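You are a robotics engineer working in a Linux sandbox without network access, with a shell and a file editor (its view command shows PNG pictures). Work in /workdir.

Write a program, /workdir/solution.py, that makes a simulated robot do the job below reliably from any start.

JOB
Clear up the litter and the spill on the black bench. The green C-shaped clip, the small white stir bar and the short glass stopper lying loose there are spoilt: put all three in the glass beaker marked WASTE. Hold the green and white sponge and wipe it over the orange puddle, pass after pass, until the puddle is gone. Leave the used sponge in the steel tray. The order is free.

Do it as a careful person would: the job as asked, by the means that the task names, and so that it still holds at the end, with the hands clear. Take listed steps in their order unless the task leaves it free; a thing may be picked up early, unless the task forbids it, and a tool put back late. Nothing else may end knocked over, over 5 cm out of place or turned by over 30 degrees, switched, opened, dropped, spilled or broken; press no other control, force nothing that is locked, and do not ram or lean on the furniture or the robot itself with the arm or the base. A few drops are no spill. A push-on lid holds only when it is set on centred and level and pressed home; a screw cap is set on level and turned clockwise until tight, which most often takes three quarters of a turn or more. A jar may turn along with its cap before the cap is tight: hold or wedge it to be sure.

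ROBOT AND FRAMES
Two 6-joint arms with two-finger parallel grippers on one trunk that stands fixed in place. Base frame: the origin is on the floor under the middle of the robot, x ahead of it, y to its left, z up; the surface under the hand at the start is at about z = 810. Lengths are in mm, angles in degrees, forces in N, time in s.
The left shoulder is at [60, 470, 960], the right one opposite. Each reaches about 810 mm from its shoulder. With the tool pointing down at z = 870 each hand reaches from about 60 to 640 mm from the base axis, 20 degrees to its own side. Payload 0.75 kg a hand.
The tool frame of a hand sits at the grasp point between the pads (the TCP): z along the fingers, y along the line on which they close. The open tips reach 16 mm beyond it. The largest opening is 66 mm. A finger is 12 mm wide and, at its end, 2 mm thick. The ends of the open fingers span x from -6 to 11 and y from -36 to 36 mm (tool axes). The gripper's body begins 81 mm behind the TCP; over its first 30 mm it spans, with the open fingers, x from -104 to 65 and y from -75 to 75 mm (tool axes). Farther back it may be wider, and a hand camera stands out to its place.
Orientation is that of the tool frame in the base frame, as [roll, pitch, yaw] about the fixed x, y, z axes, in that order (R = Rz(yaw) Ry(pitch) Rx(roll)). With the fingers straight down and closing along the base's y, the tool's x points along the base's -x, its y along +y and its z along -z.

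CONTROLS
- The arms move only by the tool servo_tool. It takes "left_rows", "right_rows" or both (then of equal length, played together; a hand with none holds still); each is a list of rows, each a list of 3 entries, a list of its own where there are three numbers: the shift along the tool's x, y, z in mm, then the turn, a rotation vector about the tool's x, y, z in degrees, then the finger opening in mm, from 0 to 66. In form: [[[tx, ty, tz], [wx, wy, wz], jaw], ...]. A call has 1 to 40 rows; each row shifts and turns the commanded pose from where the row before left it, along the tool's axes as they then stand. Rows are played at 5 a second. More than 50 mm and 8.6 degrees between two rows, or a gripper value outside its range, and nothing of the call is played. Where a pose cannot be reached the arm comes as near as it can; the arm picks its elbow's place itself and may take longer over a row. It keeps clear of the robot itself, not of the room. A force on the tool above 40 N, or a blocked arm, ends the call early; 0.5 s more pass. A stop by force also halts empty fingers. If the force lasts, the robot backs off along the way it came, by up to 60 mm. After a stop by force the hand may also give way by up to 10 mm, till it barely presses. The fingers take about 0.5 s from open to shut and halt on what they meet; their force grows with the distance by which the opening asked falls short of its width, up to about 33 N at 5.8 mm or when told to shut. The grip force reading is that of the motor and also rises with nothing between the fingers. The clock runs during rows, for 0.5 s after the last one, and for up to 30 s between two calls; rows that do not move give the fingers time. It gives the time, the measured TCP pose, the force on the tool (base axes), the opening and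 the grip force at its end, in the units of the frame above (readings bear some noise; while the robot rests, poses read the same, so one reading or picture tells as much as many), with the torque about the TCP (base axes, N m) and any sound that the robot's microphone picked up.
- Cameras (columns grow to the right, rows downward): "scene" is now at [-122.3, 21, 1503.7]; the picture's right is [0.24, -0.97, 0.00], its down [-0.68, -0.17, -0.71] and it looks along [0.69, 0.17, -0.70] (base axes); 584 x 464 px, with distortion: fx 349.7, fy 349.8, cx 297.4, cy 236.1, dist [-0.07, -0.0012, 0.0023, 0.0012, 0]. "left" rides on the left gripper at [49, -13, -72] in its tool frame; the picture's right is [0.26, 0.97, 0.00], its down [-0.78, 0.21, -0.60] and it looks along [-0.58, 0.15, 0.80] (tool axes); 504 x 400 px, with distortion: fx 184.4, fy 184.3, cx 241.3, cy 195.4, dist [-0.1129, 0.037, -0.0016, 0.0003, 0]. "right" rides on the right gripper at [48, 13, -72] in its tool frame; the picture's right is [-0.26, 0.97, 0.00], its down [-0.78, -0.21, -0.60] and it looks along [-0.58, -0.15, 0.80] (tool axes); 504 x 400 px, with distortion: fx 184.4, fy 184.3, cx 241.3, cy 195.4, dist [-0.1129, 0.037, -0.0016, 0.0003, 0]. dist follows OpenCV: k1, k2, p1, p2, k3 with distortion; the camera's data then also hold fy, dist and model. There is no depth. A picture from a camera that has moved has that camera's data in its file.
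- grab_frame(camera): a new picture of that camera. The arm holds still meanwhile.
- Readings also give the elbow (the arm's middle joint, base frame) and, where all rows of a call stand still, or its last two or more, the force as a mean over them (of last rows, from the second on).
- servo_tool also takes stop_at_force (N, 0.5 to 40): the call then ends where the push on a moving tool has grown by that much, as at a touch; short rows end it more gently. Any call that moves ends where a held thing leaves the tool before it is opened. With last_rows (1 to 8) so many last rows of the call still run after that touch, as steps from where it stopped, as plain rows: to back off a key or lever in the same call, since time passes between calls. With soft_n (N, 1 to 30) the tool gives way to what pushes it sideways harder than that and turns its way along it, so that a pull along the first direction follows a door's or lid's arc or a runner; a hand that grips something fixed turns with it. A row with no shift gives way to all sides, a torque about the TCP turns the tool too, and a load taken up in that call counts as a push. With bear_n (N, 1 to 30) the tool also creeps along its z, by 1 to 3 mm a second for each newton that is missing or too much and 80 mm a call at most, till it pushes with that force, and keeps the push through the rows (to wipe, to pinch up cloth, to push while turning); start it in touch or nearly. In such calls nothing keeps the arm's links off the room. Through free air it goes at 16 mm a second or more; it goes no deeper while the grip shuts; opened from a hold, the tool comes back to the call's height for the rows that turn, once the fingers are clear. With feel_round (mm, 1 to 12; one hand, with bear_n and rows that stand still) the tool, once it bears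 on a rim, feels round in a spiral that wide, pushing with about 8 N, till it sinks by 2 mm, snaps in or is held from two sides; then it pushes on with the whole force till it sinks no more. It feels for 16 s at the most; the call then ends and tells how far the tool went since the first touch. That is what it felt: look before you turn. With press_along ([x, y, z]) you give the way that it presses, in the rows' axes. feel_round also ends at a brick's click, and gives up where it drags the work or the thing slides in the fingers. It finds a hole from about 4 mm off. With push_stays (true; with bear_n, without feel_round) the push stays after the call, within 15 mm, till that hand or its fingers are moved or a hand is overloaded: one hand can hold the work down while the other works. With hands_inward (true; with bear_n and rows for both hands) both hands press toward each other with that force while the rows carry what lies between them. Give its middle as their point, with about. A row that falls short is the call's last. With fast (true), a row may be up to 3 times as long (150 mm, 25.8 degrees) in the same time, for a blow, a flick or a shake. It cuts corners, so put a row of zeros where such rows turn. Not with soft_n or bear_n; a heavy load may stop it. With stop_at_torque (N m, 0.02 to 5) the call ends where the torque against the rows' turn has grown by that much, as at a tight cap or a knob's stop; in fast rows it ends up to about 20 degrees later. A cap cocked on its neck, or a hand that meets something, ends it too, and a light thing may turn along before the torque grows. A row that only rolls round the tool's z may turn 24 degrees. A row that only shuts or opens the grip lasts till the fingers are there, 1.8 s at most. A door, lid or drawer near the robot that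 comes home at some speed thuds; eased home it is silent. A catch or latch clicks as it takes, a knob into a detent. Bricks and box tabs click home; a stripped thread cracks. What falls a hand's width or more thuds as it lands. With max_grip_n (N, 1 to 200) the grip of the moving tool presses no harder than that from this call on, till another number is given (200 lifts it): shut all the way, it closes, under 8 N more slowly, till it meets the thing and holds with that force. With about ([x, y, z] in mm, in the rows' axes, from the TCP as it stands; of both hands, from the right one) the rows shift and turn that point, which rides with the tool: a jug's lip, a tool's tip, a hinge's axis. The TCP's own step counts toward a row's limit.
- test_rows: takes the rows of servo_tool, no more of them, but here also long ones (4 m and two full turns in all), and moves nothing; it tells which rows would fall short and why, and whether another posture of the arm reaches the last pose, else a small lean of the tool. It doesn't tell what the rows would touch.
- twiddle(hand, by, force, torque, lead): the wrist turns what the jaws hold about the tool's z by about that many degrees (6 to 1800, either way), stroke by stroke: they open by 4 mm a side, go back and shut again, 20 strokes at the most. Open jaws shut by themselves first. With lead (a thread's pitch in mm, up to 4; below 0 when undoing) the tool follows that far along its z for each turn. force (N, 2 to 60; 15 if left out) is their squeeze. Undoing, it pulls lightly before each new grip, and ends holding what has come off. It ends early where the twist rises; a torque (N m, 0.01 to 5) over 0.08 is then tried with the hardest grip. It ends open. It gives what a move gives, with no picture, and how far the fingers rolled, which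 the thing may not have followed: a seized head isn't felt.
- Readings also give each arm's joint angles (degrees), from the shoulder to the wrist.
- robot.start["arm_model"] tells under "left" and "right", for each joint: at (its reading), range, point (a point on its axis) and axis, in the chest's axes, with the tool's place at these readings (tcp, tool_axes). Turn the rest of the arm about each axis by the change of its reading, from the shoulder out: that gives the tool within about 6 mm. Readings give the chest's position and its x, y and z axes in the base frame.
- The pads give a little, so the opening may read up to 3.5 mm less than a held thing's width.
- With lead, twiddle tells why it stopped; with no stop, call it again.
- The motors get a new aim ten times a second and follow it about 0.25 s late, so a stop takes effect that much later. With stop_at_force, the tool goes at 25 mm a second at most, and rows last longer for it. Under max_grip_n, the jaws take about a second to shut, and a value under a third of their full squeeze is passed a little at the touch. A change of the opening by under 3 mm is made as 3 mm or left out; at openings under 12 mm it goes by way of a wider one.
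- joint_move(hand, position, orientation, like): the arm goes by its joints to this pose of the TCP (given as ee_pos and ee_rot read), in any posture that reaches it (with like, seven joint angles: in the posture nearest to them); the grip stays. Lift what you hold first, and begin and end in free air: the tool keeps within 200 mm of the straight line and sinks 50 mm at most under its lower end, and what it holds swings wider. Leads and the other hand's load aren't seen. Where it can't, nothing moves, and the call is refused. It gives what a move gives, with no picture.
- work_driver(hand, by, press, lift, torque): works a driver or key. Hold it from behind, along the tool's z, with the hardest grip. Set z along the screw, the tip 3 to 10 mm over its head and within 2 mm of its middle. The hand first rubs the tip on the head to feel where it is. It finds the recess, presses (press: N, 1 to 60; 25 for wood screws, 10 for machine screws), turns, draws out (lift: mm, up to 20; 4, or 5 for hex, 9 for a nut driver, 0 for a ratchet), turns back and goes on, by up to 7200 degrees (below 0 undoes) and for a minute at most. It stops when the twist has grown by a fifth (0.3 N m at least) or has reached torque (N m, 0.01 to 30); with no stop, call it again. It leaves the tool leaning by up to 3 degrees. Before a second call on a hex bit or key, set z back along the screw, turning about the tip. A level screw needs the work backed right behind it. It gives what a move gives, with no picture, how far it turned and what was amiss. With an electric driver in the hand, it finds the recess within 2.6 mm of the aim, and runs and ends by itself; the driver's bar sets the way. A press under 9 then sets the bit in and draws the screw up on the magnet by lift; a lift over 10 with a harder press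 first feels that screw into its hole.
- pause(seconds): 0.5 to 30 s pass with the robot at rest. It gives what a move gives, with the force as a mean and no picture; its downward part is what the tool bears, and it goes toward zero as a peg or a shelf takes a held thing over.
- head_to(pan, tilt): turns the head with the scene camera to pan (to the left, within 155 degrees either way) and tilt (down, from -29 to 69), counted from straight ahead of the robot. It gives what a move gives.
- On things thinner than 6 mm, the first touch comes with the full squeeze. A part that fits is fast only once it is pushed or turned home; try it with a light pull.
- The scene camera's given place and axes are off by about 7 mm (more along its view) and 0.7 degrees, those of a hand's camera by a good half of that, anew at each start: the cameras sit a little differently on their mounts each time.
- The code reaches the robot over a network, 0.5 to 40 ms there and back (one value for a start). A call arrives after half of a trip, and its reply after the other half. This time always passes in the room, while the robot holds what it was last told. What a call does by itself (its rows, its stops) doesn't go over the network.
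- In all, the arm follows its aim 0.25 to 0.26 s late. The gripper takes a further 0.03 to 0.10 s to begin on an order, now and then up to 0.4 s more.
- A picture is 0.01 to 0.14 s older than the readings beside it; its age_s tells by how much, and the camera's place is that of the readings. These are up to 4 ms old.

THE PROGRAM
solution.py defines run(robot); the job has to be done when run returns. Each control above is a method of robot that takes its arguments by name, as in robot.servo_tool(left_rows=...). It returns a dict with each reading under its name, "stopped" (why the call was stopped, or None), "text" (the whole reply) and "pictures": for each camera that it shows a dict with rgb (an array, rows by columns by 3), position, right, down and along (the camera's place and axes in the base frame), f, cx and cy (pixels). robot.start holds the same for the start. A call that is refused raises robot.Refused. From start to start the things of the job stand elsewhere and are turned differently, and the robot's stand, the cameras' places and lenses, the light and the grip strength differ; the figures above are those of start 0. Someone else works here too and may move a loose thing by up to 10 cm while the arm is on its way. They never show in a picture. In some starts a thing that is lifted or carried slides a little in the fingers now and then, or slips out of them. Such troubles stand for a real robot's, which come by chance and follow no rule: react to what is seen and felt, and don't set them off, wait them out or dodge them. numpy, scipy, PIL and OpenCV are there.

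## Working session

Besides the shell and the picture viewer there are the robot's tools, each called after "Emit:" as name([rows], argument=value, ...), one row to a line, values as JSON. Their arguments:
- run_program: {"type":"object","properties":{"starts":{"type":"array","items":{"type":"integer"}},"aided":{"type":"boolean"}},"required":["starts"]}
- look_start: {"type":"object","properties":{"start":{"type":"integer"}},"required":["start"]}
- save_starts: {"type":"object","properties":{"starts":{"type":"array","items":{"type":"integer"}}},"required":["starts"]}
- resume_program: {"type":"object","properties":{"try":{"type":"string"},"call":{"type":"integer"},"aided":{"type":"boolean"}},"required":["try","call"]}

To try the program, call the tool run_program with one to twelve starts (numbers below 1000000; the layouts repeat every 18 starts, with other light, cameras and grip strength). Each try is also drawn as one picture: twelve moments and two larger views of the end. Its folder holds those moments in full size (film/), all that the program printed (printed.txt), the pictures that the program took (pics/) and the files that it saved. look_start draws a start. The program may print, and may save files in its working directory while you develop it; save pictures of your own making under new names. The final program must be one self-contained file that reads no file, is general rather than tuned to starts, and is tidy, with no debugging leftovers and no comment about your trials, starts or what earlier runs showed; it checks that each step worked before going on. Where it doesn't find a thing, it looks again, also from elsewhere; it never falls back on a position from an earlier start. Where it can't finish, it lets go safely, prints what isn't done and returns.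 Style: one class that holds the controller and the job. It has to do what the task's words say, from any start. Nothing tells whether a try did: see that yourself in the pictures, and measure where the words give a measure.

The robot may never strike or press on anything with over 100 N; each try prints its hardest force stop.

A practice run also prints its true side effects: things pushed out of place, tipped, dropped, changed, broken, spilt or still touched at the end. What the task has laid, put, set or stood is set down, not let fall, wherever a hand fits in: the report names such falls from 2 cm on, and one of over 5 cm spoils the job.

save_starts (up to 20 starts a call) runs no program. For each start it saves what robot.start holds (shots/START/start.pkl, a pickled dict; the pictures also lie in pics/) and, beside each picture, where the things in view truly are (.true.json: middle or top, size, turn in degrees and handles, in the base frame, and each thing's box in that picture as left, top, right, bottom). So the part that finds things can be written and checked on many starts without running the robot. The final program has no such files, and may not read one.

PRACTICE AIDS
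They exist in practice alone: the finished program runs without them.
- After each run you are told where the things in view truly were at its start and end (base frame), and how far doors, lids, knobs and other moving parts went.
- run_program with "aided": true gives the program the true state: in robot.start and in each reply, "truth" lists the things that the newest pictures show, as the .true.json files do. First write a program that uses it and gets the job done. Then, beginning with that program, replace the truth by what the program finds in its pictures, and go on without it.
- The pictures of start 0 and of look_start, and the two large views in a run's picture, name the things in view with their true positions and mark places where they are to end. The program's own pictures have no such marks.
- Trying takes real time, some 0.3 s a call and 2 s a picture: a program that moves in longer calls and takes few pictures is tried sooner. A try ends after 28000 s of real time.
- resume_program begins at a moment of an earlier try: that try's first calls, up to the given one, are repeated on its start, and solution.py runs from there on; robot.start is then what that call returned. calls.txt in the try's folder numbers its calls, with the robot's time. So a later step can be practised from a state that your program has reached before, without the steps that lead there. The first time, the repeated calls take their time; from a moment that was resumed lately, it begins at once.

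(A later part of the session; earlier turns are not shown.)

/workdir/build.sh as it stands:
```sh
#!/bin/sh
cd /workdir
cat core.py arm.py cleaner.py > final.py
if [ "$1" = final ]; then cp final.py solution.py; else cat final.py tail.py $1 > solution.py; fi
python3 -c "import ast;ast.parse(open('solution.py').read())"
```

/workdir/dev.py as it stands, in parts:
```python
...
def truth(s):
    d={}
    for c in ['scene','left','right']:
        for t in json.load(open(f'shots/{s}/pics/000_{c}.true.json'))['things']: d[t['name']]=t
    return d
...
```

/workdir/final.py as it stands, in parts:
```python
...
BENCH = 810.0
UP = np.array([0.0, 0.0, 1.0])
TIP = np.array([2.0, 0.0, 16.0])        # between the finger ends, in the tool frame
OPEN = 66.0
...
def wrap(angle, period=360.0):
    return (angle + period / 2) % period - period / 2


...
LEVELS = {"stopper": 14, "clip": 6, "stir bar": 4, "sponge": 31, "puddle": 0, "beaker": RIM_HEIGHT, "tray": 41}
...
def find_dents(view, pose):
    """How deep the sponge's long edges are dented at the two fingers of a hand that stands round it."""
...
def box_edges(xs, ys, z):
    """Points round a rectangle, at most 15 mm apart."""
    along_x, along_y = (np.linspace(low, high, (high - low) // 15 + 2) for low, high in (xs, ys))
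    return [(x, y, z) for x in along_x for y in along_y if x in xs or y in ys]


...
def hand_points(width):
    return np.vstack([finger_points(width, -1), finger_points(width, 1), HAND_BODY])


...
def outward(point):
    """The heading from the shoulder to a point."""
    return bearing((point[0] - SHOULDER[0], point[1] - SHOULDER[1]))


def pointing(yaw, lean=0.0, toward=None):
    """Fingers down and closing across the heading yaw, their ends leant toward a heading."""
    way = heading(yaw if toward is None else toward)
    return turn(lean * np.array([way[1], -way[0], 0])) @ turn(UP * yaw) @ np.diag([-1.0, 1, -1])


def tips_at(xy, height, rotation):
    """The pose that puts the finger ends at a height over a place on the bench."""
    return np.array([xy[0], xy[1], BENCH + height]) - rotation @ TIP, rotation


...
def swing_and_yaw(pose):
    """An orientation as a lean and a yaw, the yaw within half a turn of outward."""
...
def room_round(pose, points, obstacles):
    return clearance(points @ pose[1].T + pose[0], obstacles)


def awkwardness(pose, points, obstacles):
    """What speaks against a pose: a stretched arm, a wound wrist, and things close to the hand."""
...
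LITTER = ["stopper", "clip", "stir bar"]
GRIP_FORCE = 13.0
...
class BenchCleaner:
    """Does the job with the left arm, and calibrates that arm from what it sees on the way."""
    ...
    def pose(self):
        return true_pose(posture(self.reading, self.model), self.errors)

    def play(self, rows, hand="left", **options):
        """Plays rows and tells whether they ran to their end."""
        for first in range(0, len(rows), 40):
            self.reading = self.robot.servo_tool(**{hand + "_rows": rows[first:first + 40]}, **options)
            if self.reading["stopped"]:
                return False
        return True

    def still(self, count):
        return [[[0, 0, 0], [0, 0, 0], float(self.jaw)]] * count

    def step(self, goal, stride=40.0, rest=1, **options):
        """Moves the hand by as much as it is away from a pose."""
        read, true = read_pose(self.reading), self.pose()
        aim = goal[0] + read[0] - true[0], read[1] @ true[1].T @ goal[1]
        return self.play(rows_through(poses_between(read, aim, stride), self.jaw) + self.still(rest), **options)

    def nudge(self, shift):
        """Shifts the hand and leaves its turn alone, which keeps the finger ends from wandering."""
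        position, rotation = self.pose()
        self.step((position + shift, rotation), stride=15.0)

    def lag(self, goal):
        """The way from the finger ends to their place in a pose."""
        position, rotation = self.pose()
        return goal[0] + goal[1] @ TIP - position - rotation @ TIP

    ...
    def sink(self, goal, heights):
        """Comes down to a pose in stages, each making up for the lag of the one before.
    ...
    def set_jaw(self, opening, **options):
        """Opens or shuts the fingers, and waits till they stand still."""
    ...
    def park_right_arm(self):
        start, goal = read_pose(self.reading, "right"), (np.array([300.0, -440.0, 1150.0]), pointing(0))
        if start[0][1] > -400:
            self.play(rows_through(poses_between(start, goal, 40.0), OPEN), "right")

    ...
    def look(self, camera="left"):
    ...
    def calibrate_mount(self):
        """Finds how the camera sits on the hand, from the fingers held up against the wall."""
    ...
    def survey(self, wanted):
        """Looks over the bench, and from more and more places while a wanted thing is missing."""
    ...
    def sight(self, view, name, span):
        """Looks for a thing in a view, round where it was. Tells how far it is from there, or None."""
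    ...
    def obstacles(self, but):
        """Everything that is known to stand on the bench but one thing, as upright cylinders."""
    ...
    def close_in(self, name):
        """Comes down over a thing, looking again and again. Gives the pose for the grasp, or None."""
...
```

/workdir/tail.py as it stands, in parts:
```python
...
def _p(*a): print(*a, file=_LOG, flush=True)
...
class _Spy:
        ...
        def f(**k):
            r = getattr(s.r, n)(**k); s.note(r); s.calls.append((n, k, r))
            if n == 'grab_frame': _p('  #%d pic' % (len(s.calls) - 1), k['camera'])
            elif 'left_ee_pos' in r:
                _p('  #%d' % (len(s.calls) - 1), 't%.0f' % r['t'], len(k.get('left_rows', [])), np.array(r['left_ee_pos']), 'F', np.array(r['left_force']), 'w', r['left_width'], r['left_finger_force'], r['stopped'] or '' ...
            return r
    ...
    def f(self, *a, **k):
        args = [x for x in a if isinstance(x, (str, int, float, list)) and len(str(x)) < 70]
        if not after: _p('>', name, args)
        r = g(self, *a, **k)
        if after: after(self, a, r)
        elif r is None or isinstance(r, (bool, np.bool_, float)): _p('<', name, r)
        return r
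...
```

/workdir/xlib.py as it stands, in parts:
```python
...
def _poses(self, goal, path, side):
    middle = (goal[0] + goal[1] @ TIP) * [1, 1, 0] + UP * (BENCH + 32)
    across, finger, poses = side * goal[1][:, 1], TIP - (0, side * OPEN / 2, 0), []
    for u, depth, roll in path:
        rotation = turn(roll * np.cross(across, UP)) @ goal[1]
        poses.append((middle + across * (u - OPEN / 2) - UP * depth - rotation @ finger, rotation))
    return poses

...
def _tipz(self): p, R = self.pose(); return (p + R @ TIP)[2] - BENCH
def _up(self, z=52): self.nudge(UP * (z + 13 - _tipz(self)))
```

Emit:
run_program(starts=[7,10,13,17], aided=true)

```text
start 7: the program ran to its end; ended at 591 s after 485 calls; force stops 0; side effects: none; picture: runs/017_start7/film.png
truly, at the start (base frame, mm): joint clip middle [253.0, 229.0, 816.0], turned 1.0 degrees; waste beaker middle [497.0, 290.0, 863.0], turned 85.0 degrees; stir bar middle [307.0, 174.0, 814.0], turned 3.0 degrees; glass stopper middle [308.0, 2.0, 828.0], turned 132.0 degrees; sponge middle [301.0, 345.0, 826.0]; steel tray top [305.0, -150.0, 813.0], turned -90.0 degrees; drying frame middle [520.0, -722.0, 928.0], turned -90.0 degrees; calculator 0 key middle [521.0, 73.0, 826.0], slid to -0.0 (shut 0.0, open 2.0)
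truly, at the end (base frame, mm): joint clip middle [253.0, 229.0, 816.0], turned 1.0 degrees; waste beaker middle [497.0, 290.0, 863.0], turned 85.0 degrees; stir bar middle [307.0, 174.0, 814.0], turned 3.0 degrees; glass stopper middle [308.0, 2.0, 828.0], turned 132.0 degrees; sponge middle [293.0, 357.0, 826.0]; steel tray top [305.0, -150.0, 813.0], turned -90.0 degrees; record sheet middle [525.0, 525.0, 810.0], its own corners [[382.0, 638.0, 810.0], [371.0, 428.0, 810.0], [668.0, 412.0, 810.0], [679.0, 622.0, 810.0]], 100% lying open; calculator 0 key middle [521.0, 73.0, 826.0], slid to -0.0 (shut 0.0, open 2.0); drying frame middle [520.0, -722.0, 928.0], turned -90.0 degrees; calculator 1 key middle [545.0, 70.0, 828.0], slid to -0.0 (shut 0.0, open 2.0); calculator point key middle [517.0, 44.0, 826.0], slid to -0.0 (shut 0.0, open 2.0); calculator 4 key middle [568.0, 67.0, 830.0], slid to -0.0 (shut 0.0, open 2.0); calculator 2 key middle [540.0, 41.0, 828.0], slid to -0.0 (shut 0.0, open 2.0); calculator equals key middle [513.0, 15.0, 826.0], slid to -0.0 (shut 0.0, open 2.0); calculator 7 key middle [591.0, 64.0, 832.0], slid to -0.0 (shut 0.0, open 2.0); calculator 5 key middle [564.0, 38.0, 830.0], slid to -0.0 (shut 0.0, open 2.0)
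truly, parts that move: calculator 0 key slides from 0 (shut) to 2 (open) mm: -0 at the start, -0 to -0 on the way, -0 at the end; calculator 1 key slides from 0 (shut) to 2 (open) mm: -0 at the start, -0 to -0 on the way, -0 at the end; calculator point key slides from 0 (shut) to 2 (open) mm: -0 at the start, -0 to -0 on the way, -0 at the end; calculator 4 key slides from 0 (shut) to 2 (open) mm: -0 at the start, -0 to -0 on the way, -0 at the end; calculator 2 key slides from 0 (shut) to 2 (open) mm: -0 at the start, -0 to -0 on the way, -0 at the end; calculator 7 key slides from 0 (shut) to 2 (open) mm: -0 at the start, -0 to -0 on the way, -0 at the end; calculator 5 key slides from 0 (shut) to 2 (open) mm: -0 at the start, -0 to -0 on the way, -0 at the end; calculator equals key slides from 0 (shut) to 2 (open) mm: -0 at the start, -0 to -0 on the way, -0 at the end
std #22 B1/A1 d0/0 t0 w30 h5 | t0 g0.8/0.3
soft #49 B2/A0 d1/1 t0 w48 h6 | t25 g7.3/6.5 shake>t0 g0.4/0.9
air #77 B1/A1 d0/1 t0 w30 h4 | t0 g0.7/0.3
fast #105 B1/A0 d0/0 t0 w30 h5 | t0 g0.8/0.3
std #133 B1/A0 d0/0 t0 w30 h5 | t0 g0.4/0.4
soft #160 B1/A0 d0/1 t0 w52 h7 | t0 g0.9/0.3
air #186 B1/A1 d1/1 t0 w30 h4 | t0 g0.4/0.5
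fast #215 B1/A0 d1/0 t0 w30 h5 | t24 g6.5/5.9 jaw>t26 g7.5/5.9 low>t24 g3.3/5.6 shake>t0 g-0.1/1.7
std #250 B1/A2 d1/1 t0 w30 h4 | t0 g0.7/0.3
soft #277 B4/A0 d0/0 t0 w50 h7 | t24 g13.0/1.4 jaw>t0 g0.6/0.2
air #305 B1/A0 d0/0 t0 w29 h3 | t0 g0.6/0.3
fast #334 B1/A0 d0/0 t0 w30 h4 | t0 g0.8/0.3
std #362 B1/A0 d1/1 t0 w30 h5 | t28 g19.1/1.7 low>t28 g17.9/1.9 shake>t34 g22.7/1.9 jaw>t0 g0.5/0.2
soft #396 B1/A1 d1/0 t0 w51 h6 | t0 g0.8/0.3
air #422 B2/A0 d1/0 t0 w29 h4 | t24 g8.1/6.1 low>t25 g8.1/6.2 shake>t30 g12.5/6.9 jaw>t0 g0.4/1.2
fast #458 B2/A0 d1/0 t0 w30 h5 | t0 g0.8/0.3
All done.

start 10: the program ran to its end; ended at 422 s after 333 calls; force stops 0; side effects: sponge tipped; sponge is still touched; picture: runs/017_start10/film.png
truly, at the start (base frame, mm): joint clip middle [268.0, 251.0, 816.0], turned -167.0 degrees; waste beaker middle [560.0, 305.0, 863.0], turned 52.0 degrees; stir bar middle [347.0, 69.0, 814.0], turned 31.0 degrees; glass stopper middle [253.0, 183.0, 828.0], turned 180.0 degrees; sponge middle [336.0, 375.0, 826.0]; steel tray top [305.0, -100.0, 813.0], turned -90.0 degrees; drying frame middle [520.0, -672.0, 928.0], turned -90.0 degrees; record sheet middle [525.0, 575.0, 810.0], its own corners [[382.0, 688.0, 810.0], [371.0, 478.0, 810.0], [668.0, 462.0, 810.0], [679.0, 672.0, 810.0]], 100% lying open
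truly, at the end (base frame, mm): joint clip middle [268.0, 251.0, 816.0], turned -167.0 degrees; waste beaker middle [560.0, 305.0, 863.0], turned 52.0 degrees; stir bar middle [347.0, 69.0, 814.0], turned 31.0 degrees; glass stopper middle [253.0, 183.0, 828.0], turned 180.0 degrees; sponge middle [316.0, 364.0, 856.0]; steel tray top [305.0, -100.0, 813.0], turned -90.0 degrees; record sheet middle [525.0, 575.0, 810.0], its own corners [[382.0, 688.0, 810.0], [371.0, 478.0, 810.0], [668.0, 462.0, 810.0], [679.0, 672.0, 810.0]], 100% lying open; calculator 0 key middle [521.0, 123.0, 826.0], slid to -0.0 (shut 0.0, open 2.0); drying frame middle [520.0, -672.0, 928.0], turned -90.0 degrees; calculator 1 key middle [545.0, 120.0, 828.0], slid to -0.0 (shut 0.0, open 2.0); calculator point key middle [517.0, 94.0, 826.0], slid to -0.0 (shut 0.0, open 2.0); calculator 4 key middle [568.0, 117.0, 830.0], slid to -0.0 (shut 0.0, open 2.0); calculator 2 key middle [540.0, 91.0, 828.0], slid to -0.0 (shut 0.0, open 2.0); calculator equals key middle [513.0, 65.0, 826.0], slid to -0.0 (shut 0.0, open 2.0); calculator 5 key middle [564.0, 88.0, 830.0], slid to -0.0 (shut 0.0, open 2.0); calculator 7 key middle [591.0, 114.0, 832.0], slid to -0.0 (shut 0.0, open 2.0)
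truly, parts that move: calculator 0 key slides from 0 (shut) to 2 (open) mm: -0 at the start, -0 to -0 on the way, -0 at the end; calculator 1 key slides from 0 (shut) to 2 (open) mm: -0 at the start, -0 to -0 on the way, -0 at the end; calculator point key slides from 0 (shut) to 2 (open) mm: -0 at the start, -0 to -0 on the way, -0 at the end; calculator 4 key slides from 0 (shut) to 2 (open) mm: -0 at the start, -0 to -0 on the way, -0 at the end; calculator 2 key slides from 0 (shut) to 2 (open) mm: -0 at the start, -0 to -0 on the way, -0 at the end; calculator 7 key slides from 0 (shut) to 2 (open) mm: -0 at the start, -0 to -0 on the way, -0 at the end; calculator equals key slides from 0 (shut) to 2 (open) mm: -0 at the start, -0 to -0 on the way, -0 at the end; calculator 5 key slides from 0 (shut) to 2 (open) mm: -0 at the start, -0 to -0 on the way, -0 at the end
std #32 B1/A1 d1/0 t0 w29 h3 | t0 g-0.5/0.4
soft #60 B1/A1 d0/0 t0 w49 h6 | t0 g-0.1/0.4
air #86 B1/A0 d0/1 t0 w29 h3 | t0 g0.0/0.3
fast #114 B2/A1 d1/0 t0 w29 h3 | t0 g-0.4/0.4
std #141 B6/A1 d1/1 t0 w29 h4 | t0 g-0.4/0.4
soft #169 B1/A0 d0/0 t0 w48 h5 | t0 g-0.6/0.5
air #196 B2/A0 d0/0 t0 w29 h3 | t0 g-0.2/0.3
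fast #224 B7/A1 d0/1 t0 w39 h4 | t0 g-0.6/0.4
std #253 B1/A0 d0/0 t0 w28 h3 | t0 g-0.3/0.3
soft #281 B2/A0 d1/1 t0 w44 h4 | t26 g10.2/2.5 shake>t34 g15.5/2.5 jaw>t34 g16.2/2.6 low>t0 g-1.3/0.3
air #315 B5/A0 d0/10 t12 w20 h3 flipped
All done.

start 13: the program ran to its end; ended at 154 s after 115 calls; force stops 0; side effects: none; picture: runs/017_start13/film.png
truly, at the start (base frame, mm): joint clip middle [315.0, 107.0, 816.0], turned 94.0 degrees; waste beaker middle [494.0, 256.0, 863.0], turned 99.0 degrees; stir bar middle [405.0, 79.0, 814.0], turned 168.0 degrees; glass stopper middle [259.0, 77.0, 828.0], turned 91.0 degrees; sponge middle [294.0, 209.0, 826.0]; steel tray top [305.0, -150.0, 813.0], turned -90.0 degrees; steel tray middle [305.0, -150.0, 831.0], turned -90.0 degrees; record sheet middle [525.0, 525.0, 810.0], its own corners [[382.0, 638.0, 810.0], [371.0, 428.0, 810.0], [668.0, 412.0, 810.0], [679.0, 622.0, 810.0]], 100% lying open; calculator plus key middle [509.0, -14.0, 826.0], slid to -0.0 (shut 0.0, open 2.0); calculator equals key middle [513.0, 15.0, 826.0], slid to -0.0 (shut 0.0, open 2.0); calculator point key middle [517.0, 44.0, 826.0], slid to -0.0 (shut 0.0, open 2.0); calculator minus key middle [532.0, -17.0, 828.0], slid to -0.0 (shut 0.0, open 2.0); crystallising dish middle [765.0, 467.0, 1156.0], turned -153.0 degrees; calculator 3 key middle [536.0, 12.0, 828.0], slid to -0.0 (shut 0.0, open 2.0); calculator 0 key middle [521.0, 73.0, 826.0], slid to -0.0 (shut 0.0, open 2.0); calculator 2 key middle [540.0, 41.0, 828.0], slid to -0.0 (shut 0.0, open 2.0)
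truly, at the end (base frame, mm): joint clip middle [315.0, 107.0, 816.0], turned 94.0 degrees; waste beaker middle [494.0, 256.0, 863.0], turned 99.0 degrees; stir bar middle [405.0, 79.0, 814.0], turned 168.0 degrees; glass stopper middle [259.0, 77.0, 828.0], turned 91.0 degrees; sponge middle [263.0, 185.0, 826.0]; steel tray top [305.0, -150.0, 813.0], turned -90.0 degrees; calculator 0 key middle [521.0, 73.0, 826.0], slid to -0.0 (shut 0.0, open 2.0); calculator point key middle [517.0, 44.0, 826.0], slid to -0.0 (shut 0.0, open 2.0); calculator 1 key middle [545.0, 70.0, 828.0], slid to -0.0 (shut 0.0, open 2.0); calculator equals key middle [513.0, 15.0, 826.0], slid to -0.0 (shut 0.0, open 2.0); calculator 2 key middle [540.0, 41.0, 828.0], slid to -0.0 (shut 0.0, open 2.0); calculator plus key middle [509.0, -14.0, 826.0], slid to -0.0 (shut 0.0, open 2.0); calculator 4 key middle [568.0, 67.0, 830.0], slid to -0.0 (shut 0.0, open 2.0); calculator 3 key middle [536.0, 12.0, 828.0], slid to -0.0 (shut 0.0, open 2.0); calculator 5 key middle [564.0, 38.0, 830.0], slid to -0.0 (shut 0.0, open 2.0); calculator minus key middle [532.0, -17.0, 828.0], slid to -0.0 (shut 0.0, open 2.0)
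truly, parts that move: calculator plus key slides from 0 (shut) to 2 (open) mm: -0 at the start, -0 to -0 on the way, -0 at the end; calculator equals key slides from 0 (shut) to 2 (open) mm: -0 at the start, -0 to -0 on the way, -0 at the end; calculator point key slides from 0 (shut) to 2 (open) mm: -0 at the start, -0 to -0 on the way, -0 at the end; calculator minus key slides from 0 (shut) to 2 (open) mm: -0 at the start, -0 to -0 on the way, -0 at the end; calculator 3 key slides from 0 (shut) to 2 (open) mm: -0 at the start, -0 to -0 on the way, -0 at the end; calculator 0 key slides from 0 (shut) to 2 (open) mm: -0 at the start, -0 to -0 on the way, -0 at the end; calculator 2 key slides from 0 (shut) to 2 (open) mm: -0 at the start, -0 to -0 on the way, -0 at the end; calculator 1 key slides from 0 (shut) to 2 (open) mm: -0 at the start, -0 to -0 on the way, -0 at the end
std #23 B1/A1 d0/0 t0 w29 h4 | t0 g0.1/0.5
soft #51 B1/A1 d1/0 t0 w51 h7 | t36 g21.8/1.6 shake>t45 g26.8/2.0 jaw>t45 g25.0/4.2 low>t0 g-0.2/0.5
air #85 B1/A1 d1/13 t0 w30 h4 | t23 g2.9/5.9 shake>t0 g0.1/3.2
lost
All done.

start 17: the program ran to its end; ended at 138 s after 102 calls; force stops 0; side effects: sponge is still touched; sponge was laid on the spill, not wiped over it; picture: runs/017_start17/film.png
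truly, at the start (base frame, mm): joint clip middle [267.0, 120.0, 816.0], turned 157.0 degrees; waste beaker middle [485.0, 392.0, 863.0], turned -98.0 degrees; stir bar middle [426.0, 35.0, 814.0], turned -133.0 degrees; glass stopper middle [277.0, 52.0, 828.0], turned 98.0 degrees; sponge middle [288.0, 400.0, 826.0]; steel tray top [305.0, -100.0, 813.0], turned -90.0 degrees; drying frame middle [520.0, -672.0, 928.0], turned -90.0 degrees; record sheet middle [525.0, 575.0, 810.0], its own corners [[382.0, 688.0, 810.0], [371.0, 478.0, 810.0], [668.0, 462.0, 810.0], [679.0, 672.0, 810.0]], 100% lying open; crystallising dish middle [765.0, 518.0, 1156.0], turned -153.0 degrees; wide-mouth bottle middle [740.0, 410.0, 917.0], turned -130.0 degrees; dropping bottle middle [793.0, 598.0, 1182.0], turned -139.0 degrees
truly, at the end (base frame, mm): joint clip middle [267.0, 120.0, 816.0], turned 157.0 degrees; waste beaker middle [485.0, 392.0, 863.0], turned -98.0 degrees; glass stopper middle [277.0, 52.0, 828.0], turned 98.0 degrees; sponge middle [306.0, 406.0, 850.0]; steel tray top [305.0, -100.0, 813.0], turned -90.0 degrees; record sheet middle [525.0, 575.0, 810.0], its own corners [[382.0, 688.0, 810.0], [371.0, 478.0, 810.0], [668.0, 462.0, 810.0], [679.0, 672.0, 810.0]], 100% lying open; drying frame middle [520.0, -672.0, 928.0], turned -90.0 degrees; calculator 0 key middle [521.0, 123.0, 826.0], slid to -0.0 (shut 0.0, open 2.0); calculator 1 key middle [545.0, 120.0, 828.0], slid to -0.0 (shut 0.0, open 2.0); calculator point key middle [517.0, 94.0, 826.0], slid to -0.0 (shut 0.0, open 2.0); calculator 4 key middle [568.0, 117.0, 830.0], slid to -0.0 (shut 0.0, open 2.0); calculator 2 key middle [540.0, 91.0, 828.0], slid to -0.0 (shut 0.0,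 open 2.0); calculator equals key middle [513.0, 65.0, 826.0], slid to -0.0 (shut 0.0, open 2.0); calculator 7 key middle [591.0, 114.0, 832.0], slid to -0.0 (shut 0.0, open 2.0); calculator 5 key middle [564.0, 88.0, 830.0], slid to -0.0 (shut 0.0, open 2.0); calculator 3 key middle [536.0, 62.0, 828.0], slid to -0.0 (shut 0.0, open 2.0)
truly, parts that move: calculator 0 key slides from 0 (shut) to 2 (open) mm: -0 at the start, -0 to -0 on the way, -0 at the end; calculator 1 key slides from 0 (shut) to 2 (open) mm: -0 at the start, -0 to -0 on the way, -0 at the end; calculator point key slides from 0 (shut) to 2 (open) mm: -0 at the start, -0 to -0 on the way, -0 at the end; calculator 4 key slides from 0 (shut) to 2 (open) mm: -0 at the start, -0 to -0 on the way, -0 at the end; calculator 2 key slides from 0 (shut) to 2 (open) mm: -0 at the start, -0 to -0 on the way, -0 at the end; calculator 7 key slides from 0 (shut) to 2 (open) mm: -0 at the start, -0 to -0 on the way, -0 at the end; calculator equals key slides from 0 (shut) to 2 (open) mm: -0 at the start, -0 to -0 on the way, -0 at the end; calculator 5 key slides from 0 (shut) to 2 (open) mm: -0 at the start, -0 to -0 on the way, -0 at the end
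std #30 B1/A0 d1/0 t0 w30 h4 | t0 g0.7/0.3
soft #58 B7/A0 d1/0 t0 w50 h6 | t0 g-0.9/0.4
air #84 B9/A1 d1/10 t6 w19 h-5 flipped
All done.
```

```bash
cd /workdir && cat xlib.py > x8.py; cat >> x8.py <<'E'
def _s1(self, xy, R): self.nudge(UP * (31 - _tipz(self) - 12)); _up(self)
def _s2(self, xy, R): self.play([[[0, y, 0], [0, 0, 0], OPEN] for y in (20, -40, 40, -40, 20)] + self.still(1), fast=True)
def _s3(self, xy, R): self.play([[[0, 0, 0], [0, 0, 0], j] for j in (30., 30., 66., 66., 30., 30., 66., 66., 66.)], max_grip_n=200)
def _entries(self, variants, n):
    self.park_right_arm(); self.reading = self.robot.head_to(pan=12, tilt=50)
    self.calibrate_mount(); self.survey(list(LEVELS))
    rng = np.random.default_rng(int(self.robot.start['left_ee_pos'][0] * 10))
    home = self.things['sponge'].xy.copy(); goal = self.close_in('sponge') or self.close_in('sponge')
    self.done |= {'puddle', 'sponge', *LITTER}
    top = lambda: int(self.robot.truth['sponge']['top_z'] - 842); ns = int(rng.integers(9)); strips = [('low', _s1), ('shake', _s2), ('jaw', _s3)]
    for k in range(n):
        name, path = variants[k % len(variants)]; _p('>>> cycle', k, name); obstacles = self.obstacles('sponge')
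        side = min((-1, 1), key=lambda s: sum(awkwardness(q, hand_points(OPEN), obstacles) for q in _poses(self, goal, path, s)))
        txt = '%s%d' % (name, len(self.robot.calls)); across = side * goal[1][:, 1]
        def where():
            p, R = self.pose(); b = p + R @ (TIP - (0, side * OPEN / 2, 0))
            return (b - goal[0] - goal[1] @ TIP) @ across + OPEN / 2, BENCH + 32 - b[2]
        for q, (u, _, _) in zip(_poses(self, goal, path, side), path):
            self.step(q, stride=3.0)
            if u in (0, 4): txt += ' %.0f,%.0f' % where()
        txt += ' %.0f/%.0f' % tuple(np.minimum(find_dents(self.look(), self.pose())[::side], 99))
        for above in (8, 2, 0): self.nudge(UP * (self.lag(goal)[2] + above))
        d = np.minimum(find_dents(self.look(), self.pose())[::side], 99); txt += ' u%.0f %.0f/%.0f' % (where()[0], *d) + (' t%d' % top() if top() else '')
        lean = np.linalg.norm(swing_and_yaw(goal)[:3]); f = self.things['sponge']; xy, R = f.xy, goal[1]; yaw = swing_and_yaw(goal)[3]
        if d.max() < 6:
            self.set_jaw(0.0, max_grip_n=GRIP_FORCE); best = None
            pts = np.vstack([hand_points(66.), np.array(box_edges((-50, 50), (-35, 35), 16))])
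            for _ in range(30):
                xy = home + rng.uniform(-15, 15, 2); yaw = outward(xy) + rng.uniform(-100, 100); R = pointing(yaw, lean)
                room = room_round(tips_at(xy, 10, R), pts, obstacles)
                if best is None or min(room, 30) > best[0]: best = (min(room, 30), xy, R, yaw)
            _, xy, R, yaw = best
            self.nudge(UP * 40); self.step(tips_at(xy, 30, R)); self.sink(tips_at(xy, 10, R), [8]); self.set_jaw(OPEN)
        _up(self)
        for _ in range(9):
            if top() <= 1: break
            sname, sf = strips[ns % 3]; ns += 1; txt += ' t%d %s' % (top(), sname); sf(self, xy, R)
        print(txt, end='; ')
        if top() > 1: print('stuck', top()); break
        f.xy, f.yaw = xy, yaw
        if self.sight(self.look(), 'sponge', 100) is None:
            self.survey(['sponge']); goal = 'sponge' in self.things and self.close_in('sponge')
            if not goal: print('lost'); break
        else: f = self.things['sponge']; goal = tips_at(f.xy, 10, pointing(yaw + wrap(f.yaw - yaw, 180), lean))
_D = [(u, 6.3 + 0.5 * u, 8.2 - 0.8 * u) for u in (-21, -18, -15, -12, -8, -4, 0, 4, 8)]
_E = [(u, 6.0 + 0.75 * u, 8.5 - 1.0 * u) for u in (-19, -16, -13, -10, -7, -3.5, 0, 4, 7)]
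_F = [(u, 6.5 + 0.3 * u, 9 - 1.0 * u) for u in (-19, -16.5, -14, -11, -8, -4, 0, 4, 8)]
BenchCleaner.work = lambda self: _entries(self, [('D', _D), ('E', _E), ('F', _F)], 18)
E
./build.sh x8.py
```

```text
(no output)
```

Emit:
run_program(starts=[7,10,13,17,2], aided=true)

```text
start 7: the program ran to its end; ended at 639 s after 496 calls; force stops 0; side effects: none; picture: runs/018_start7/film.png
truly, at the start (base frame, mm): joint clip middle [253.0, 229.0, 816.0], turned 1.0 degrees; waste beaker middle [497.0, 290.0, 863.0], turned 85.0 degrees; stir bar middle [307.0, 174.0, 814.0], turned 3.0 degrees; glass stopper middle [308.0, 2.0, 828.0], turned 132.0 degrees; sponge middle [301.0, 345.0, 826.0]; steel tray top [305.0, -150.0, 813.0], turned -90.0 degrees; drying frame middle [520.0, -722.0, 928.0], turned -90.0 degrees; calculator 0 key middle [521.0, 73.0, 826.0], slid to -0.0 (shut 0.0, open 2.0)
truly, at the end (base frame, mm): joint clip middle [253.0, 229.0, 816.0], turned 1.0 degrees; waste beaker middle [497.0, 290.0, 863.0], turned 85.0 degrees; stir bar middle [307.0, 174.0, 814.0], turned 3.0 degrees; glass stopper middle [308.0, 2.0, 828.0], turned 132.0 degrees; sponge middle [276.0, 350.0, 826.0]; steel tray top [305.0, -150.0, 813.0], turned -90.0 degrees; record sheet middle [525.0, 525.0, 810.0], its own corners [[382.0, 638.0, 810.0], [371.0, 428.0, 810.0], [668.0, 412.0, 810.0], [679.0, 622.0, 810.0]], 100% lying open; drying frame middle [520.0, -722.0, 928.0], turned -90.0 degrees; calculator 0 key middle [521.0, 73.0, 826.0], slid to -0.0 (shut 0.0, open 2.0); calculator 1 key middle [545.0, 70.0, 828.0], slid to -0.0 (shut 0.0, open 2.0); calculator point key middle [517.0, 44.0, 826.0], slid to -0.0 (shut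 0.0, open 2.0); calculator 4 key middle [568.0, 67.0, 830.0], slid to -0.0 (shut 0.0, open 2.0); calculator 2 key middle [540.0, 41.0, 828.0], slid to -0.0 (shut 0.0, open 2.0); calculator equals key middle [513.0, 15.0, 826.0], slid to -0.0 (shut 0.0, open 2.0); calculator 5 key middle [564.0, 38.0, 830.0], slid to -0.0 (shut 0.0, open 2.0); calculator 7 key middle [591.0, 64.0, 832.0], slid to -0.0 (shut 0.0, open 2.0)
truly, parts that move: calculator 0 key slides from 0 (shut) to 2 (open) mm: -0 at the start, -0 to -0 on the way, -0 at the end; calculator 1 key slides from 0 (shut) to 2 (open) mm: -0 at the start, -0 to -0 on the way, -0 at the end; calculator point key slides from 0 (shut) to 2 (open) mm: -0 at the start, -0 to -0 on the way, -0 at the end; calculator 4 key slides from 0 (shut) to 2 (open) mm: -0 at the start, -0 to -0 on the way, -0 at the end; calculator 2 key slides from 0 (shut) to 2 (open) mm: -0 at the start, -0 to -0 on the way, -0 at the end; calculator 7 key slides from 0 (shut) to 2 (open) mm: -0 at the start, -0 to -0 on the way, -0 at the end; calculator 5 key slides from 0 (shut) to 2 (open) mm: -0 at the start, -0 to -0 on the way, -0 at the end; calculator equals key slides from 0 (shut) to 2 (open) mm: -0 at the start, -0 to -0 on the way, -0 at the end
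D22 -0,4 2,10 1/1 u8 1/0 t24 shake; E66 -0,6 3,9 1/1 u5 0/1 t26 jaw; F92 -1,2 3,8 1/1 u9 0/1; D118 0,6 4,8 1/0 u5 0/0; E143 -0,5 3,9 1/0 u3 0/0; F168 -0,6 4,8 1/0 u4 0/0; D193 0,7 3,8 1/2 u9 1/2; E219 -1,5 3,9 0/0 u5 0/0; F243 -1,3 4,8 1/1 u8 1/1; D269 1,7 4,8 0/0 u3 0/0 t25 low; E296 -1,6 4,9 1/0 u3 0/0; F321 -0,6 5,7 1/0 u5 0/0; D345 0,7 4,8 1/1 u5 1/0 t30 shake t33 jaw t33 low; E374 0,6 4,9 0/1 u4 0/0; F400 -0,6 4,8 1/0 u5 1/0; D425 -0,6 4,8 1/0 u5 1/1; E449 -0,6 5,8 1/0 u3 0/0; F473 -0,6 3,8 2/0 u5 1/0; All done.

start 10: the program ran to its end; ended at 689 s after 510 calls; force stops 0; side effects: none; picture: runs/018_start10/film.png
truly, at the start (base frame, mm): joint clip middle [268.0, 251.0, 816.0], turned -167.0 degrees; waste beaker middle [560.0, 305.0, 863.0], turned 52.0 degrees; stir bar middle [347.0, 69.0, 814.0], turned 31.0 degrees; glass stopper middle [253.0, 183.0, 828.0], turned 180.0 degrees; sponge middle [336.0, 375.0, 826.0]; steel tray top [305.0, -100.0, 813.0], turned -90.0 degrees; drying frame middle [520.0, -672.0, 928.0], turned -90.0 degrees; record sheet middle [525.0, 575.0, 810.0], its own corners [[382.0, 688.0, 810.0], [371.0, 478.0, 810.0], [668.0, 462.0, 810.0], [679.0, 672.0, 810.0]], 100% lying open
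truly, at the end (base frame, mm): joint clip middle [268.0, 251.0, 816.0], turned -167.0 degrees; waste beaker middle [560.0, 305.0, 863.0], turned 52.0 degrees; stir bar middle [347.0, 69.0, 814.0], turned 31.0 degrees; glass stopper middle [253.0, 183.0, 828.0], turned 180.0 degrees; sponge middle [347.0, 361.0, 826.0]; steel tray top [305.0, -100.0, 813.0], turned -90.0 degrees; record sheet middle [525.0, 575.0, 810.0], its own corners [[382.0, 688.0, 810.0], [371.0, 478.0, 810.0], [668.0, 462.0, 810.0], [679.0, 672.0, 810.0]], 100% lying open; calculator 0 key middle [521.0, 123.0, 826.0], slid to -0.0 (shut 0.0, open 2.0); calculator 1 key middle [545.0, 120.0, 828.0], slid to -0.0 (shut 0.0, open 2.0); calculator point key middle [517.0, 94.0, 826.0], slid to -0.0 (shut 0.0, open 2.0); drying frame middle [520.0, -672.0, 928.0], turned -90.0 degrees; calculator 4 key middle [568.0, 117.0, 830.0], slid to -0.0 (shut 0.0, open 2.0); calculator 2 key middle [540.0, 91.0, 828.0], slid to -0.0 (shut 0.0, open 2.0); calculator equals key middle [513.0, 65.0, 826.0], slid to -0.0 (shut 0.0, open 2.0); calculator 7 key middle [591.0, 114.0, 832.0], slid to -0.0 (shut 0.0, open 2.0); calculator 5 key middle [564.0, 88.0, 830.0], slid to -0.0 (shut 0.0, open 2.0)
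truly, parts that move: calculator 0 key slides from 0 (shut) to 2 (open) mm: -0 at the start, -0 to -0 on the way, -0 at the end; calculator 1 key slides from 0 (shut) to 2 (open) mm: -0 at the start, -0 to -0 on the way, -0 at the end; calculator point key slides from 0 (shut) to 2 (open) mm: -0 at the start, -0 to -0 on the way, -0 at the end; calculator 4 key slides from 0 (shut) to 2 (open) mm: -0 at the start, -0 to -0 on the way, -0 at the end; calculator 2 key slides from 0 (shut) to 2 (open) mm: -0 at the start, -0 to -0 on the way, -0 at the end; calculator 7 key slides from 0 (shut) to 2 (open) mm: -0 at the start, -0 to -0 on the way, -0 at the end; calculator equals key slides from 0 (shut) to 2 (open) mm: -0 at the start, -0 to -0 on the way, -0 at the end; calculator 5 key slides from 0 (shut) to 2 (open) mm: -0 at the start, -0 to -0 on the way, -0 at the end
D32 -2,7 3,8 1/2 u9 1/2; E57 0,6 4,9 1/0 u4 0/0 t22 shake; F83 -2,5 4,7 2/0 u10 0/0 t28 jaw t31 low t31 shake t37 jaw; D113 -0,6 3,8 1/0 u11 1/0; E139 0,7 3,8 1/1 u6 1/1; F164 -0,7 5,7 0/0 u4 0/0; D190 -1,7 4,7 1/0 u6 1/0; E216 -0,4 3,5 1/1 u5 0/1; F242 -1,6 5,7 1/1 u4 0/0 t22 low t25 shake; D271 -0,2 3,7 1/1 u9 1/1 t26 jaw t28 low t27 shake t34 jaw t35 low; E303 -0,6 4,9 0/0 u4 0/0; F328 -2,4 3,7 2/1 u9 1/1 t32 shake t36 jaw; D355 0,6 4,9 1/0 u4 0/0; E380 -1,4 2,11 2/1 u6 1/1; F405 0,7 3,8 2/0 u5 0/0; D431 -1,7 3,8 1/0 u7 1/0 t26 low t27 shake t35 jaw t36 low; E461 -1,7 3,9 3/0 u5 0/0; F486 -1,8 4,9 2/1 u4 0/0; All done.

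start 13: the program ran to its end; ended at 164 s after 114 calls; force stops 0; side effects: none; picture: runs/018_start13/film.png
truly, at the start (base frame, mm): joint clip middle [315.0, 107.0, 816.0], turned 94.0 degrees; waste beaker middle [494.0, 256.0, 863.0], turned 99.0 degrees; stir bar middle [405.0, 79.0, 814.0], turned 168.0 degrees; glass stopper middle [259.0, 77.0, 828.0], turned 91.0 degrees; sponge middle [294.0, 209.0, 826.0]; steel tray top [305.0, -150.0, 813.0], turned -90.0 degrees; steel tray middle [305.0, -150.0, 831.0], turned -90.0 degrees; record sheet middle [525.0, 525.0, 810.0], its own corners [[382.0, 638.0, 810.0], [371.0, 428.0, 810.0], [668.0, 412.0, 810.0], [679.0, 622.0, 810.0]], 100% lying open; calculator plus key middle [509.0, -14.0, 826.0], slid to -0.0 (shut 0.0, open 2.0); calculator equals key middle [513.0, 15.0, 826.0], slid to -0.0 (shut 0.0, open 2.0); calculator point key middle [517.0, 44.0, 826.0], slid to -0.0 (shut 0.0, open 2.0); calculator minus key middle [532.0, -17.0, 828.0], slid to -0.0 (shut 0.0, open 2.0); crystallising dish middle [765.0, 467.0, 1156.0], turned -153.0 degrees; calculator 3 key middle [536.0, 12.0, 828.0], slid to -0.0 (shut 0.0, open 2.0); calculator 0 key middle [521.0, 73.0, 826.0], slid to -0.0 (shut 0.0, open 2.0); calculator 2 key middle [540.0, 41.0, 828.0], slid to -0.0 (shut 0.0, open 2.0)
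truly, at the end (base frame, mm): joint clip middle [315.0, 107.0, 816.0], turned 94.0 degrees; waste beaker middle [494.0, 256.0, 863.0], turned 99.0 degrees; stir bar middle [405.0, 79.0, 814.0], turned 168.0 degrees; glass stopper middle [259.0, 77.0, 828.0], turned 91.0 degrees; sponge middle [279.0, 198.0, 826.0]; steel tray top [305.0, -150.0, 813.0], turned -90.0 degrees; calculator 0 key middle [521.0, 73.0, 826.0], slid to -0.0 (shut 0.0, open 2.0); calculator point key middle [517.0, 44.0, 826.0], slid to -0.0 (shut 0.0, open 2.0); calculator 1 key middle [545.0, 70.0, 828.0], slid to -0.0 (shut 0.0, open 2.0); calculator equals key middle [513.0, 15.0, 826.0], slid to -0.0 (shut 0.0, open 2.0); calculator 2 key middle [540.0, 41.0, 828.0], slid to -0.0 (shut 0.0, open 2.0); calculator plus key middle [509.0, -14.0, 826.0], slid to -0.0 (shut 0.0, open 2.0); calculator 4 key middle [568.0, 67.0, 830.0], slid to -0.0 (shut 0.0, open 2.0); calculator 3 key middle [536.0, 12.0, 828.0], slid to -0.0 (shut 0.0, open 2.0); calculator 5 key middle [564.0, 38.0, 830.0], slid to -0.0 (shut 0.0, open 2.0); calculator minus key middle [532.0, -17.0, 828.0], slid to -0.0 (shut 0.0, open 2.0)
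truly, parts that move: calculator plus key slides from 0 (shut) to 2 (open) mm: -0 at the start, -0 to -0 on the way, -0 at the end; calculator equals key slides from 0 (shut) to 2 (open) mm: -0 at the start, -0 to -0 on the way, -0 at the end; calculator point key slides from 0 (shut) to 2 (open) mm: -0 at the start, -0 to -0 on the way, -0 at the end; calculator minus key slides from 0 (shut) to 2 (open) mm: -0 at the start, -0 to -0 on the way, -0 at the end; calculator 3 key slides from 0 (shut) to 2 (open) mm: -0 at the start, -0 to -0 on the way, -0 at the end; calculator 0 key slides from 0 (shut) to 2 (open) mm: -0 at the start, -0 to -0 on the way, -0 at the end; calculator 2 key slides from 0 (shut) to 2 (open) mm: -0 at the start, -0 to -0 on the way, -0 at the end; calculator 1 key slides from 0 (shut) to 2 (open) mm: -0 at the start, -0 to -0 on the way, -0 at the end
D23 1,6 3,8 1/0 u5 1/1; E48 1,5 4,9 1/1 u4 1/0; F73 -0,6 3,7 0/1 u4 1/1; lost
All done.

start 17: the program ran to its end; ended at 694 s after 503 calls; force stops 0; side effects: none; picture: runs/018_start17/film.png
truly, at the start (base frame, mm): joint clip middle [267.0, 120.0, 816.0], turned 157.0 degrees; waste beaker middle [485.0, 392.0, 863.0], turned -98.0 degrees; stir bar middle [426.0, 35.0, 814.0], turned -133.0 degrees; glass stopper middle [277.0, 52.0, 828.0], turned 98.0 degrees; sponge middle [288.0, 400.0, 826.0]; steel tray top [305.0, -100.0, 813.0], turned -90.0 degrees; drying frame middle [520.0, -672.0, 928.0], turned -90.0 degrees; record sheet middle [525.0, 575.0, 810.0], its own corners [[382.0, 688.0, 810.0], [371.0, 478.0, 810.0], [668.0, 462.0, 810.0], [679.0, 672.0, 810.0]], 100% lying open; crystallising dish middle [765.0, 518.0, 1156.0], turned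 -153.0 degrees; wide-mouth bottle middle [740.0, 410.0, 917.0], turned -130.0 degrees; dropping bottle middle [793.0, 598.0, 1182.0], turned -139.0 degrees
truly, at the end (base frame, mm): joint clip middle [267.0, 120.0, 816.0], turned 157.0 degrees; waste beaker middle [485.0, 392.0, 863.0], turned -98.0 degrees; glass stopper middle [277.0, 52.0, 828.0], turned 98.0 degrees; sponge middle [298.0, 409.0, 826.0]; steel tray top [305.0, -100.0, 813.0], turned -90.0 degrees; record sheet middle [525.0, 575.0, 810.0], its own corners [[382.0, 688.0, 810.0], [371.0, 478.0, 810.0], [668.0, 462.0, 810.0], [679.0, 672.0, 810.0]], 100% lying open; drying frame middle [520.0, -672.0, 928.0], turned -90.0 degrees; calculator 0 key middle [521.0, 123.0, 826.0], slid to -0.0 (shut 0.0, open 2.0); calculator 1 key middle [545.0, 120.0, 828.0], slid to -0.0 (shut 0.0, open 2.0); calculator point key middle [517.0, 94.0, 826.0], slid to -0.0 (shut 0.0, open 2.0); calculator 4 key middle [568.0, 117.0, 830.0], slid to -0.0 (shut 0.0, open 2.0); calculator 2 key middle [540.0, 91.0, 828.0], slid to -0.0 (shut 0.0, open 2.0); calculator equals key middle [513.0, 65.0, 826.0], slid to -0.0 (shut 0.0, open 2.0); calculator 7 key middle [591.0, 114.0, 832.0], slid to -0.0 (shut 0.0, open 2.0); calculator 5 key middle [564.0, 88.0, 830.0], slid to -0.0 (shut 0.0, open 2.0); calculator 3 key middle [536.0, 62.0, 828.0], slid to -0.0 (shut 0.0, open 2.0)
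truly, parts that move: calculator 0 key slides from 0 (shut) to 2 (open) mm: -0 at the start, -0 to -0 on the way, -0 at the end; calculator 1 key slides from 0 (shut) to 2 (open) mm: -0 at the start, -0 to -0 on the way, -0 at the end; calculator point key slides from 0 (shut) to 2 (open) mm: -0 at the start, -0 to -0 on the way, -0 at the end; calculator 4 key slides from 0 (shut) to 2 (open) mm: -0 at the start, -0 to -0 on the way, -0 at the end; calculator 2 key slides from 0 (shut) to 2 (open) mm: -0 at the start, -0 to -0 on the way, -0 at the end; calculator 7 key slides from 0 (shut) to 2 (open) mm: -0 at the start, -0 to -0 on the way, -0 at the end; calculator equals key slides from 0 (shut) to 2 (open) mm: -0 at the start, -0 to -0 on the way, -0 at the end; calculator 5 key slides from 0 (shut) to 2 (open) mm: -0 at the start, -0 to -0 on the way, -0 at the end
D30 -1,6 4,8 1/1 u4 0/1; E55 -3,4 1,9 1/10 u5 1/0 t27 low t29 shake; F84 -3,6 0,6 0/5 u7 1/1 t32 jaw; D110 -0,5 3,7 1/1 u12 0/2 t29 low t29 shake t36 jaw t36 low t29 shake t35 jaw t36 low; E146 -0,7 4,9 1/0 u4 0/1; F171 -0,7 3,7 1/1 u6 0/1; D196 -0,7 4,8 1/0 u4 0/0; E221 -2,5 2,8 1/0 u10 0/0; F247 0,7 3,7 0/0 u4 0/0; D271 -1,6 3,8 1/1 u11 0/0; E296 -2,3 1,10 1/1 u7 1/1; F321 -0,7 4,8 1/1 u4 0/0; D346 -1,7 4,9 1/0 u5 1/0; E372 -3,4 2,9 1/2 u10 0/2 t30 shake t36 jaw t40 low; F401 -4,4 1,8 3/0 u8 0/0; D427 -2,4 1,9 1/8 u7 1/0; E453 -1,5 2,9 1/0 u11 0/0; F478 -2,5 3,7 1/0 u12 0/0; All done.

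start 2: the program ran to its end; ended at 39 s after 28 calls; force stops 0; side effects: sponge was laid on the spill, not wiped over it; picture: runs/018_start2/film.png
truly, at the start (base frame, mm): joint clip middle [296.0, 166.0, 816.0], turned 41.0 degrees; waste beaker middle [575.0, 268.0, 863.0], turned -98.0 degrees; stir bar middle [385.0, 122.0, 814.0], turned 126.0 degrees; glass stopper middle [345.0, 53.0, 828.0], turned -156.0 degrees; sponge middle [275.0, 258.0, 826.0]; steel tray top [305.0, -100.0, 813.0], turned -90.0 degrees; drying frame middle [520.0, -672.0, 928.0], turned -90.0 degrees; record sheet middle [525.0, 575.0, 810.0], its own corners [[382.0, 688.0, 810.0], [371.0, 478.0, 810.0], [668.0, 462.0, 810.0], [679.0, 672.0, 810.0]], 100% lying open; crystallising dish middle [765.0, 518.0, 1156.0], turned -153.0 degrees; wide-mouth bottle middle [740.0, 410.0, 917.0], turned -130.0 degrees; calculator 0 key middle [521.0, 123.0, 826.0], slid to -0.0 (shut 0.0, open 2.0); calculator 1 key middle [545.0, 120.0, 828.0], slid to -0.0 (shut 0.0, open 2.0); measuring cylinder middle [735.0, 532.0, 890.0], turned -130.0 degrees; calculator 4 key middle [568.0, 117.0, 830.0], slid to -0.0 (shut 0.0, open 2.0); calculator point key middle [517.0, 94.0, 826.0], slid to -0.0 (shut 0.0, open 2.0); calculator 2 key middle [540.0, 91.0, 828.0], slid to -0.0 (shut 0.0, open 2.0)
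truly, at the end (base frame, mm): joint clip middle [296.0, 166.0, 816.0], turned 41.0 degrees; waste beaker middle [575.0, 268.0, 863.0], turned -98.0 degrees; stir bar middle [385.0, 122.0, 814.0], turned 126.0 degrees; glass stopper middle [345.0, 53.0, 828.0], turned -156.0 degrees; sponge middle [275.0, 258.0, 826.0]; steel tray top [305.0, -100.0, 813.0], turned -90.0 degrees; calculator 0 key middle [521.0, 123.0, 826.0], slid to -0.0 (shut 0.0, open 2.0); calculator point key middle [517.0, 94.0, 826.0], slid to -0.0 (shut 0.0, open 2.0); calculator 1 key middle [545.0, 120.0, 828.0], slid to -0.0 (shut 0.0, open 2.0); calculator equals key middle [513.0, 65.0, 826.0], slid to -0.0 (shut 0.0, open 2.0); calculator 2 key middle [540.0, 91.0, 828.0], slid to -0.0 (shut 0.0, open 2.0); calculator plus key middle [509.0, 36.0, 826.0], slid to -0.0 (shut 0.0, open 2.0); calculator 4 key middle [568.0, 117.0, 830.0], slid to -0.0 (shut 0.0, open 2.0); calculator 3 key middle [536.0, 62.0, 828.0], slid to -0.0 (shut 0.0, open 2.0); drying frame middle [520.0, -672.0, 928.0], turned -90.0 degrees; calculator 5 key middle [564.0, 88.0, 830.0], slid to -0.0 (shut 0.0, open 2.0)
truly, parts that move: calculator 0 key slides from 0 (shut) to 2 (open) mm: -0 at the start, -0 to -0 on the way, -0 at the end; calculator 1 key slides from 0 (shut) to 2 (open) mm: -0 at the start, -0 to -0 on the way, -0 at the end; calculator 4 key slides from 0 (shut) to 2 (open) mm: -0 at the start, -0 to -0 on the way, -0 at the end; calculator point key slides from 0 (shut) to 2 (open) mm: -0 at the start, -0 to -0 on the way, -0 at the end; calculator 2 key slides from 0 (shut) to 2 (open) mm: -0 at the start, -0 to -0 on the way, -0 at the end; calculator 7 key slides from 0 (shut) to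 2 (open) mm: -0 at the start, -0 to -0 on the way, -0 at the end; calculator equals key slides from 0 (shut) to 2 (open) mm: -0 at the start, -0 to -0 on the way, -0 at the end; calculator 5 key slides from 0 (shut) to 2 (open) mm: -0 at the start, -0 to -0 on the way, -0 at the end
e = min((-1, 1), key=lambda s: sum(awkwardness(q, hand_points(OPEN), obstacles) for q in _poses(self, goal, path, s)))
  File "solution.py", line 1331, in <lambda>
    side = min((-1, 1), key=lambda s: sum(awkwardness(q, hand_points(OPEN), obstacles) for q in _poses(self, goal, path, s)))
                                                                                                ~~~~~~^^^^^^^^^^^^^^^^^^^^^
  File "solution.py", line 1300, in _poses
    middle = (goal[0] + goal[1] @ TIP) * [1, 1, 0] + UP * (BENCH + 32)
              ~~~~^^^
TypeError: 'NoneType' object is not subscriptable
```

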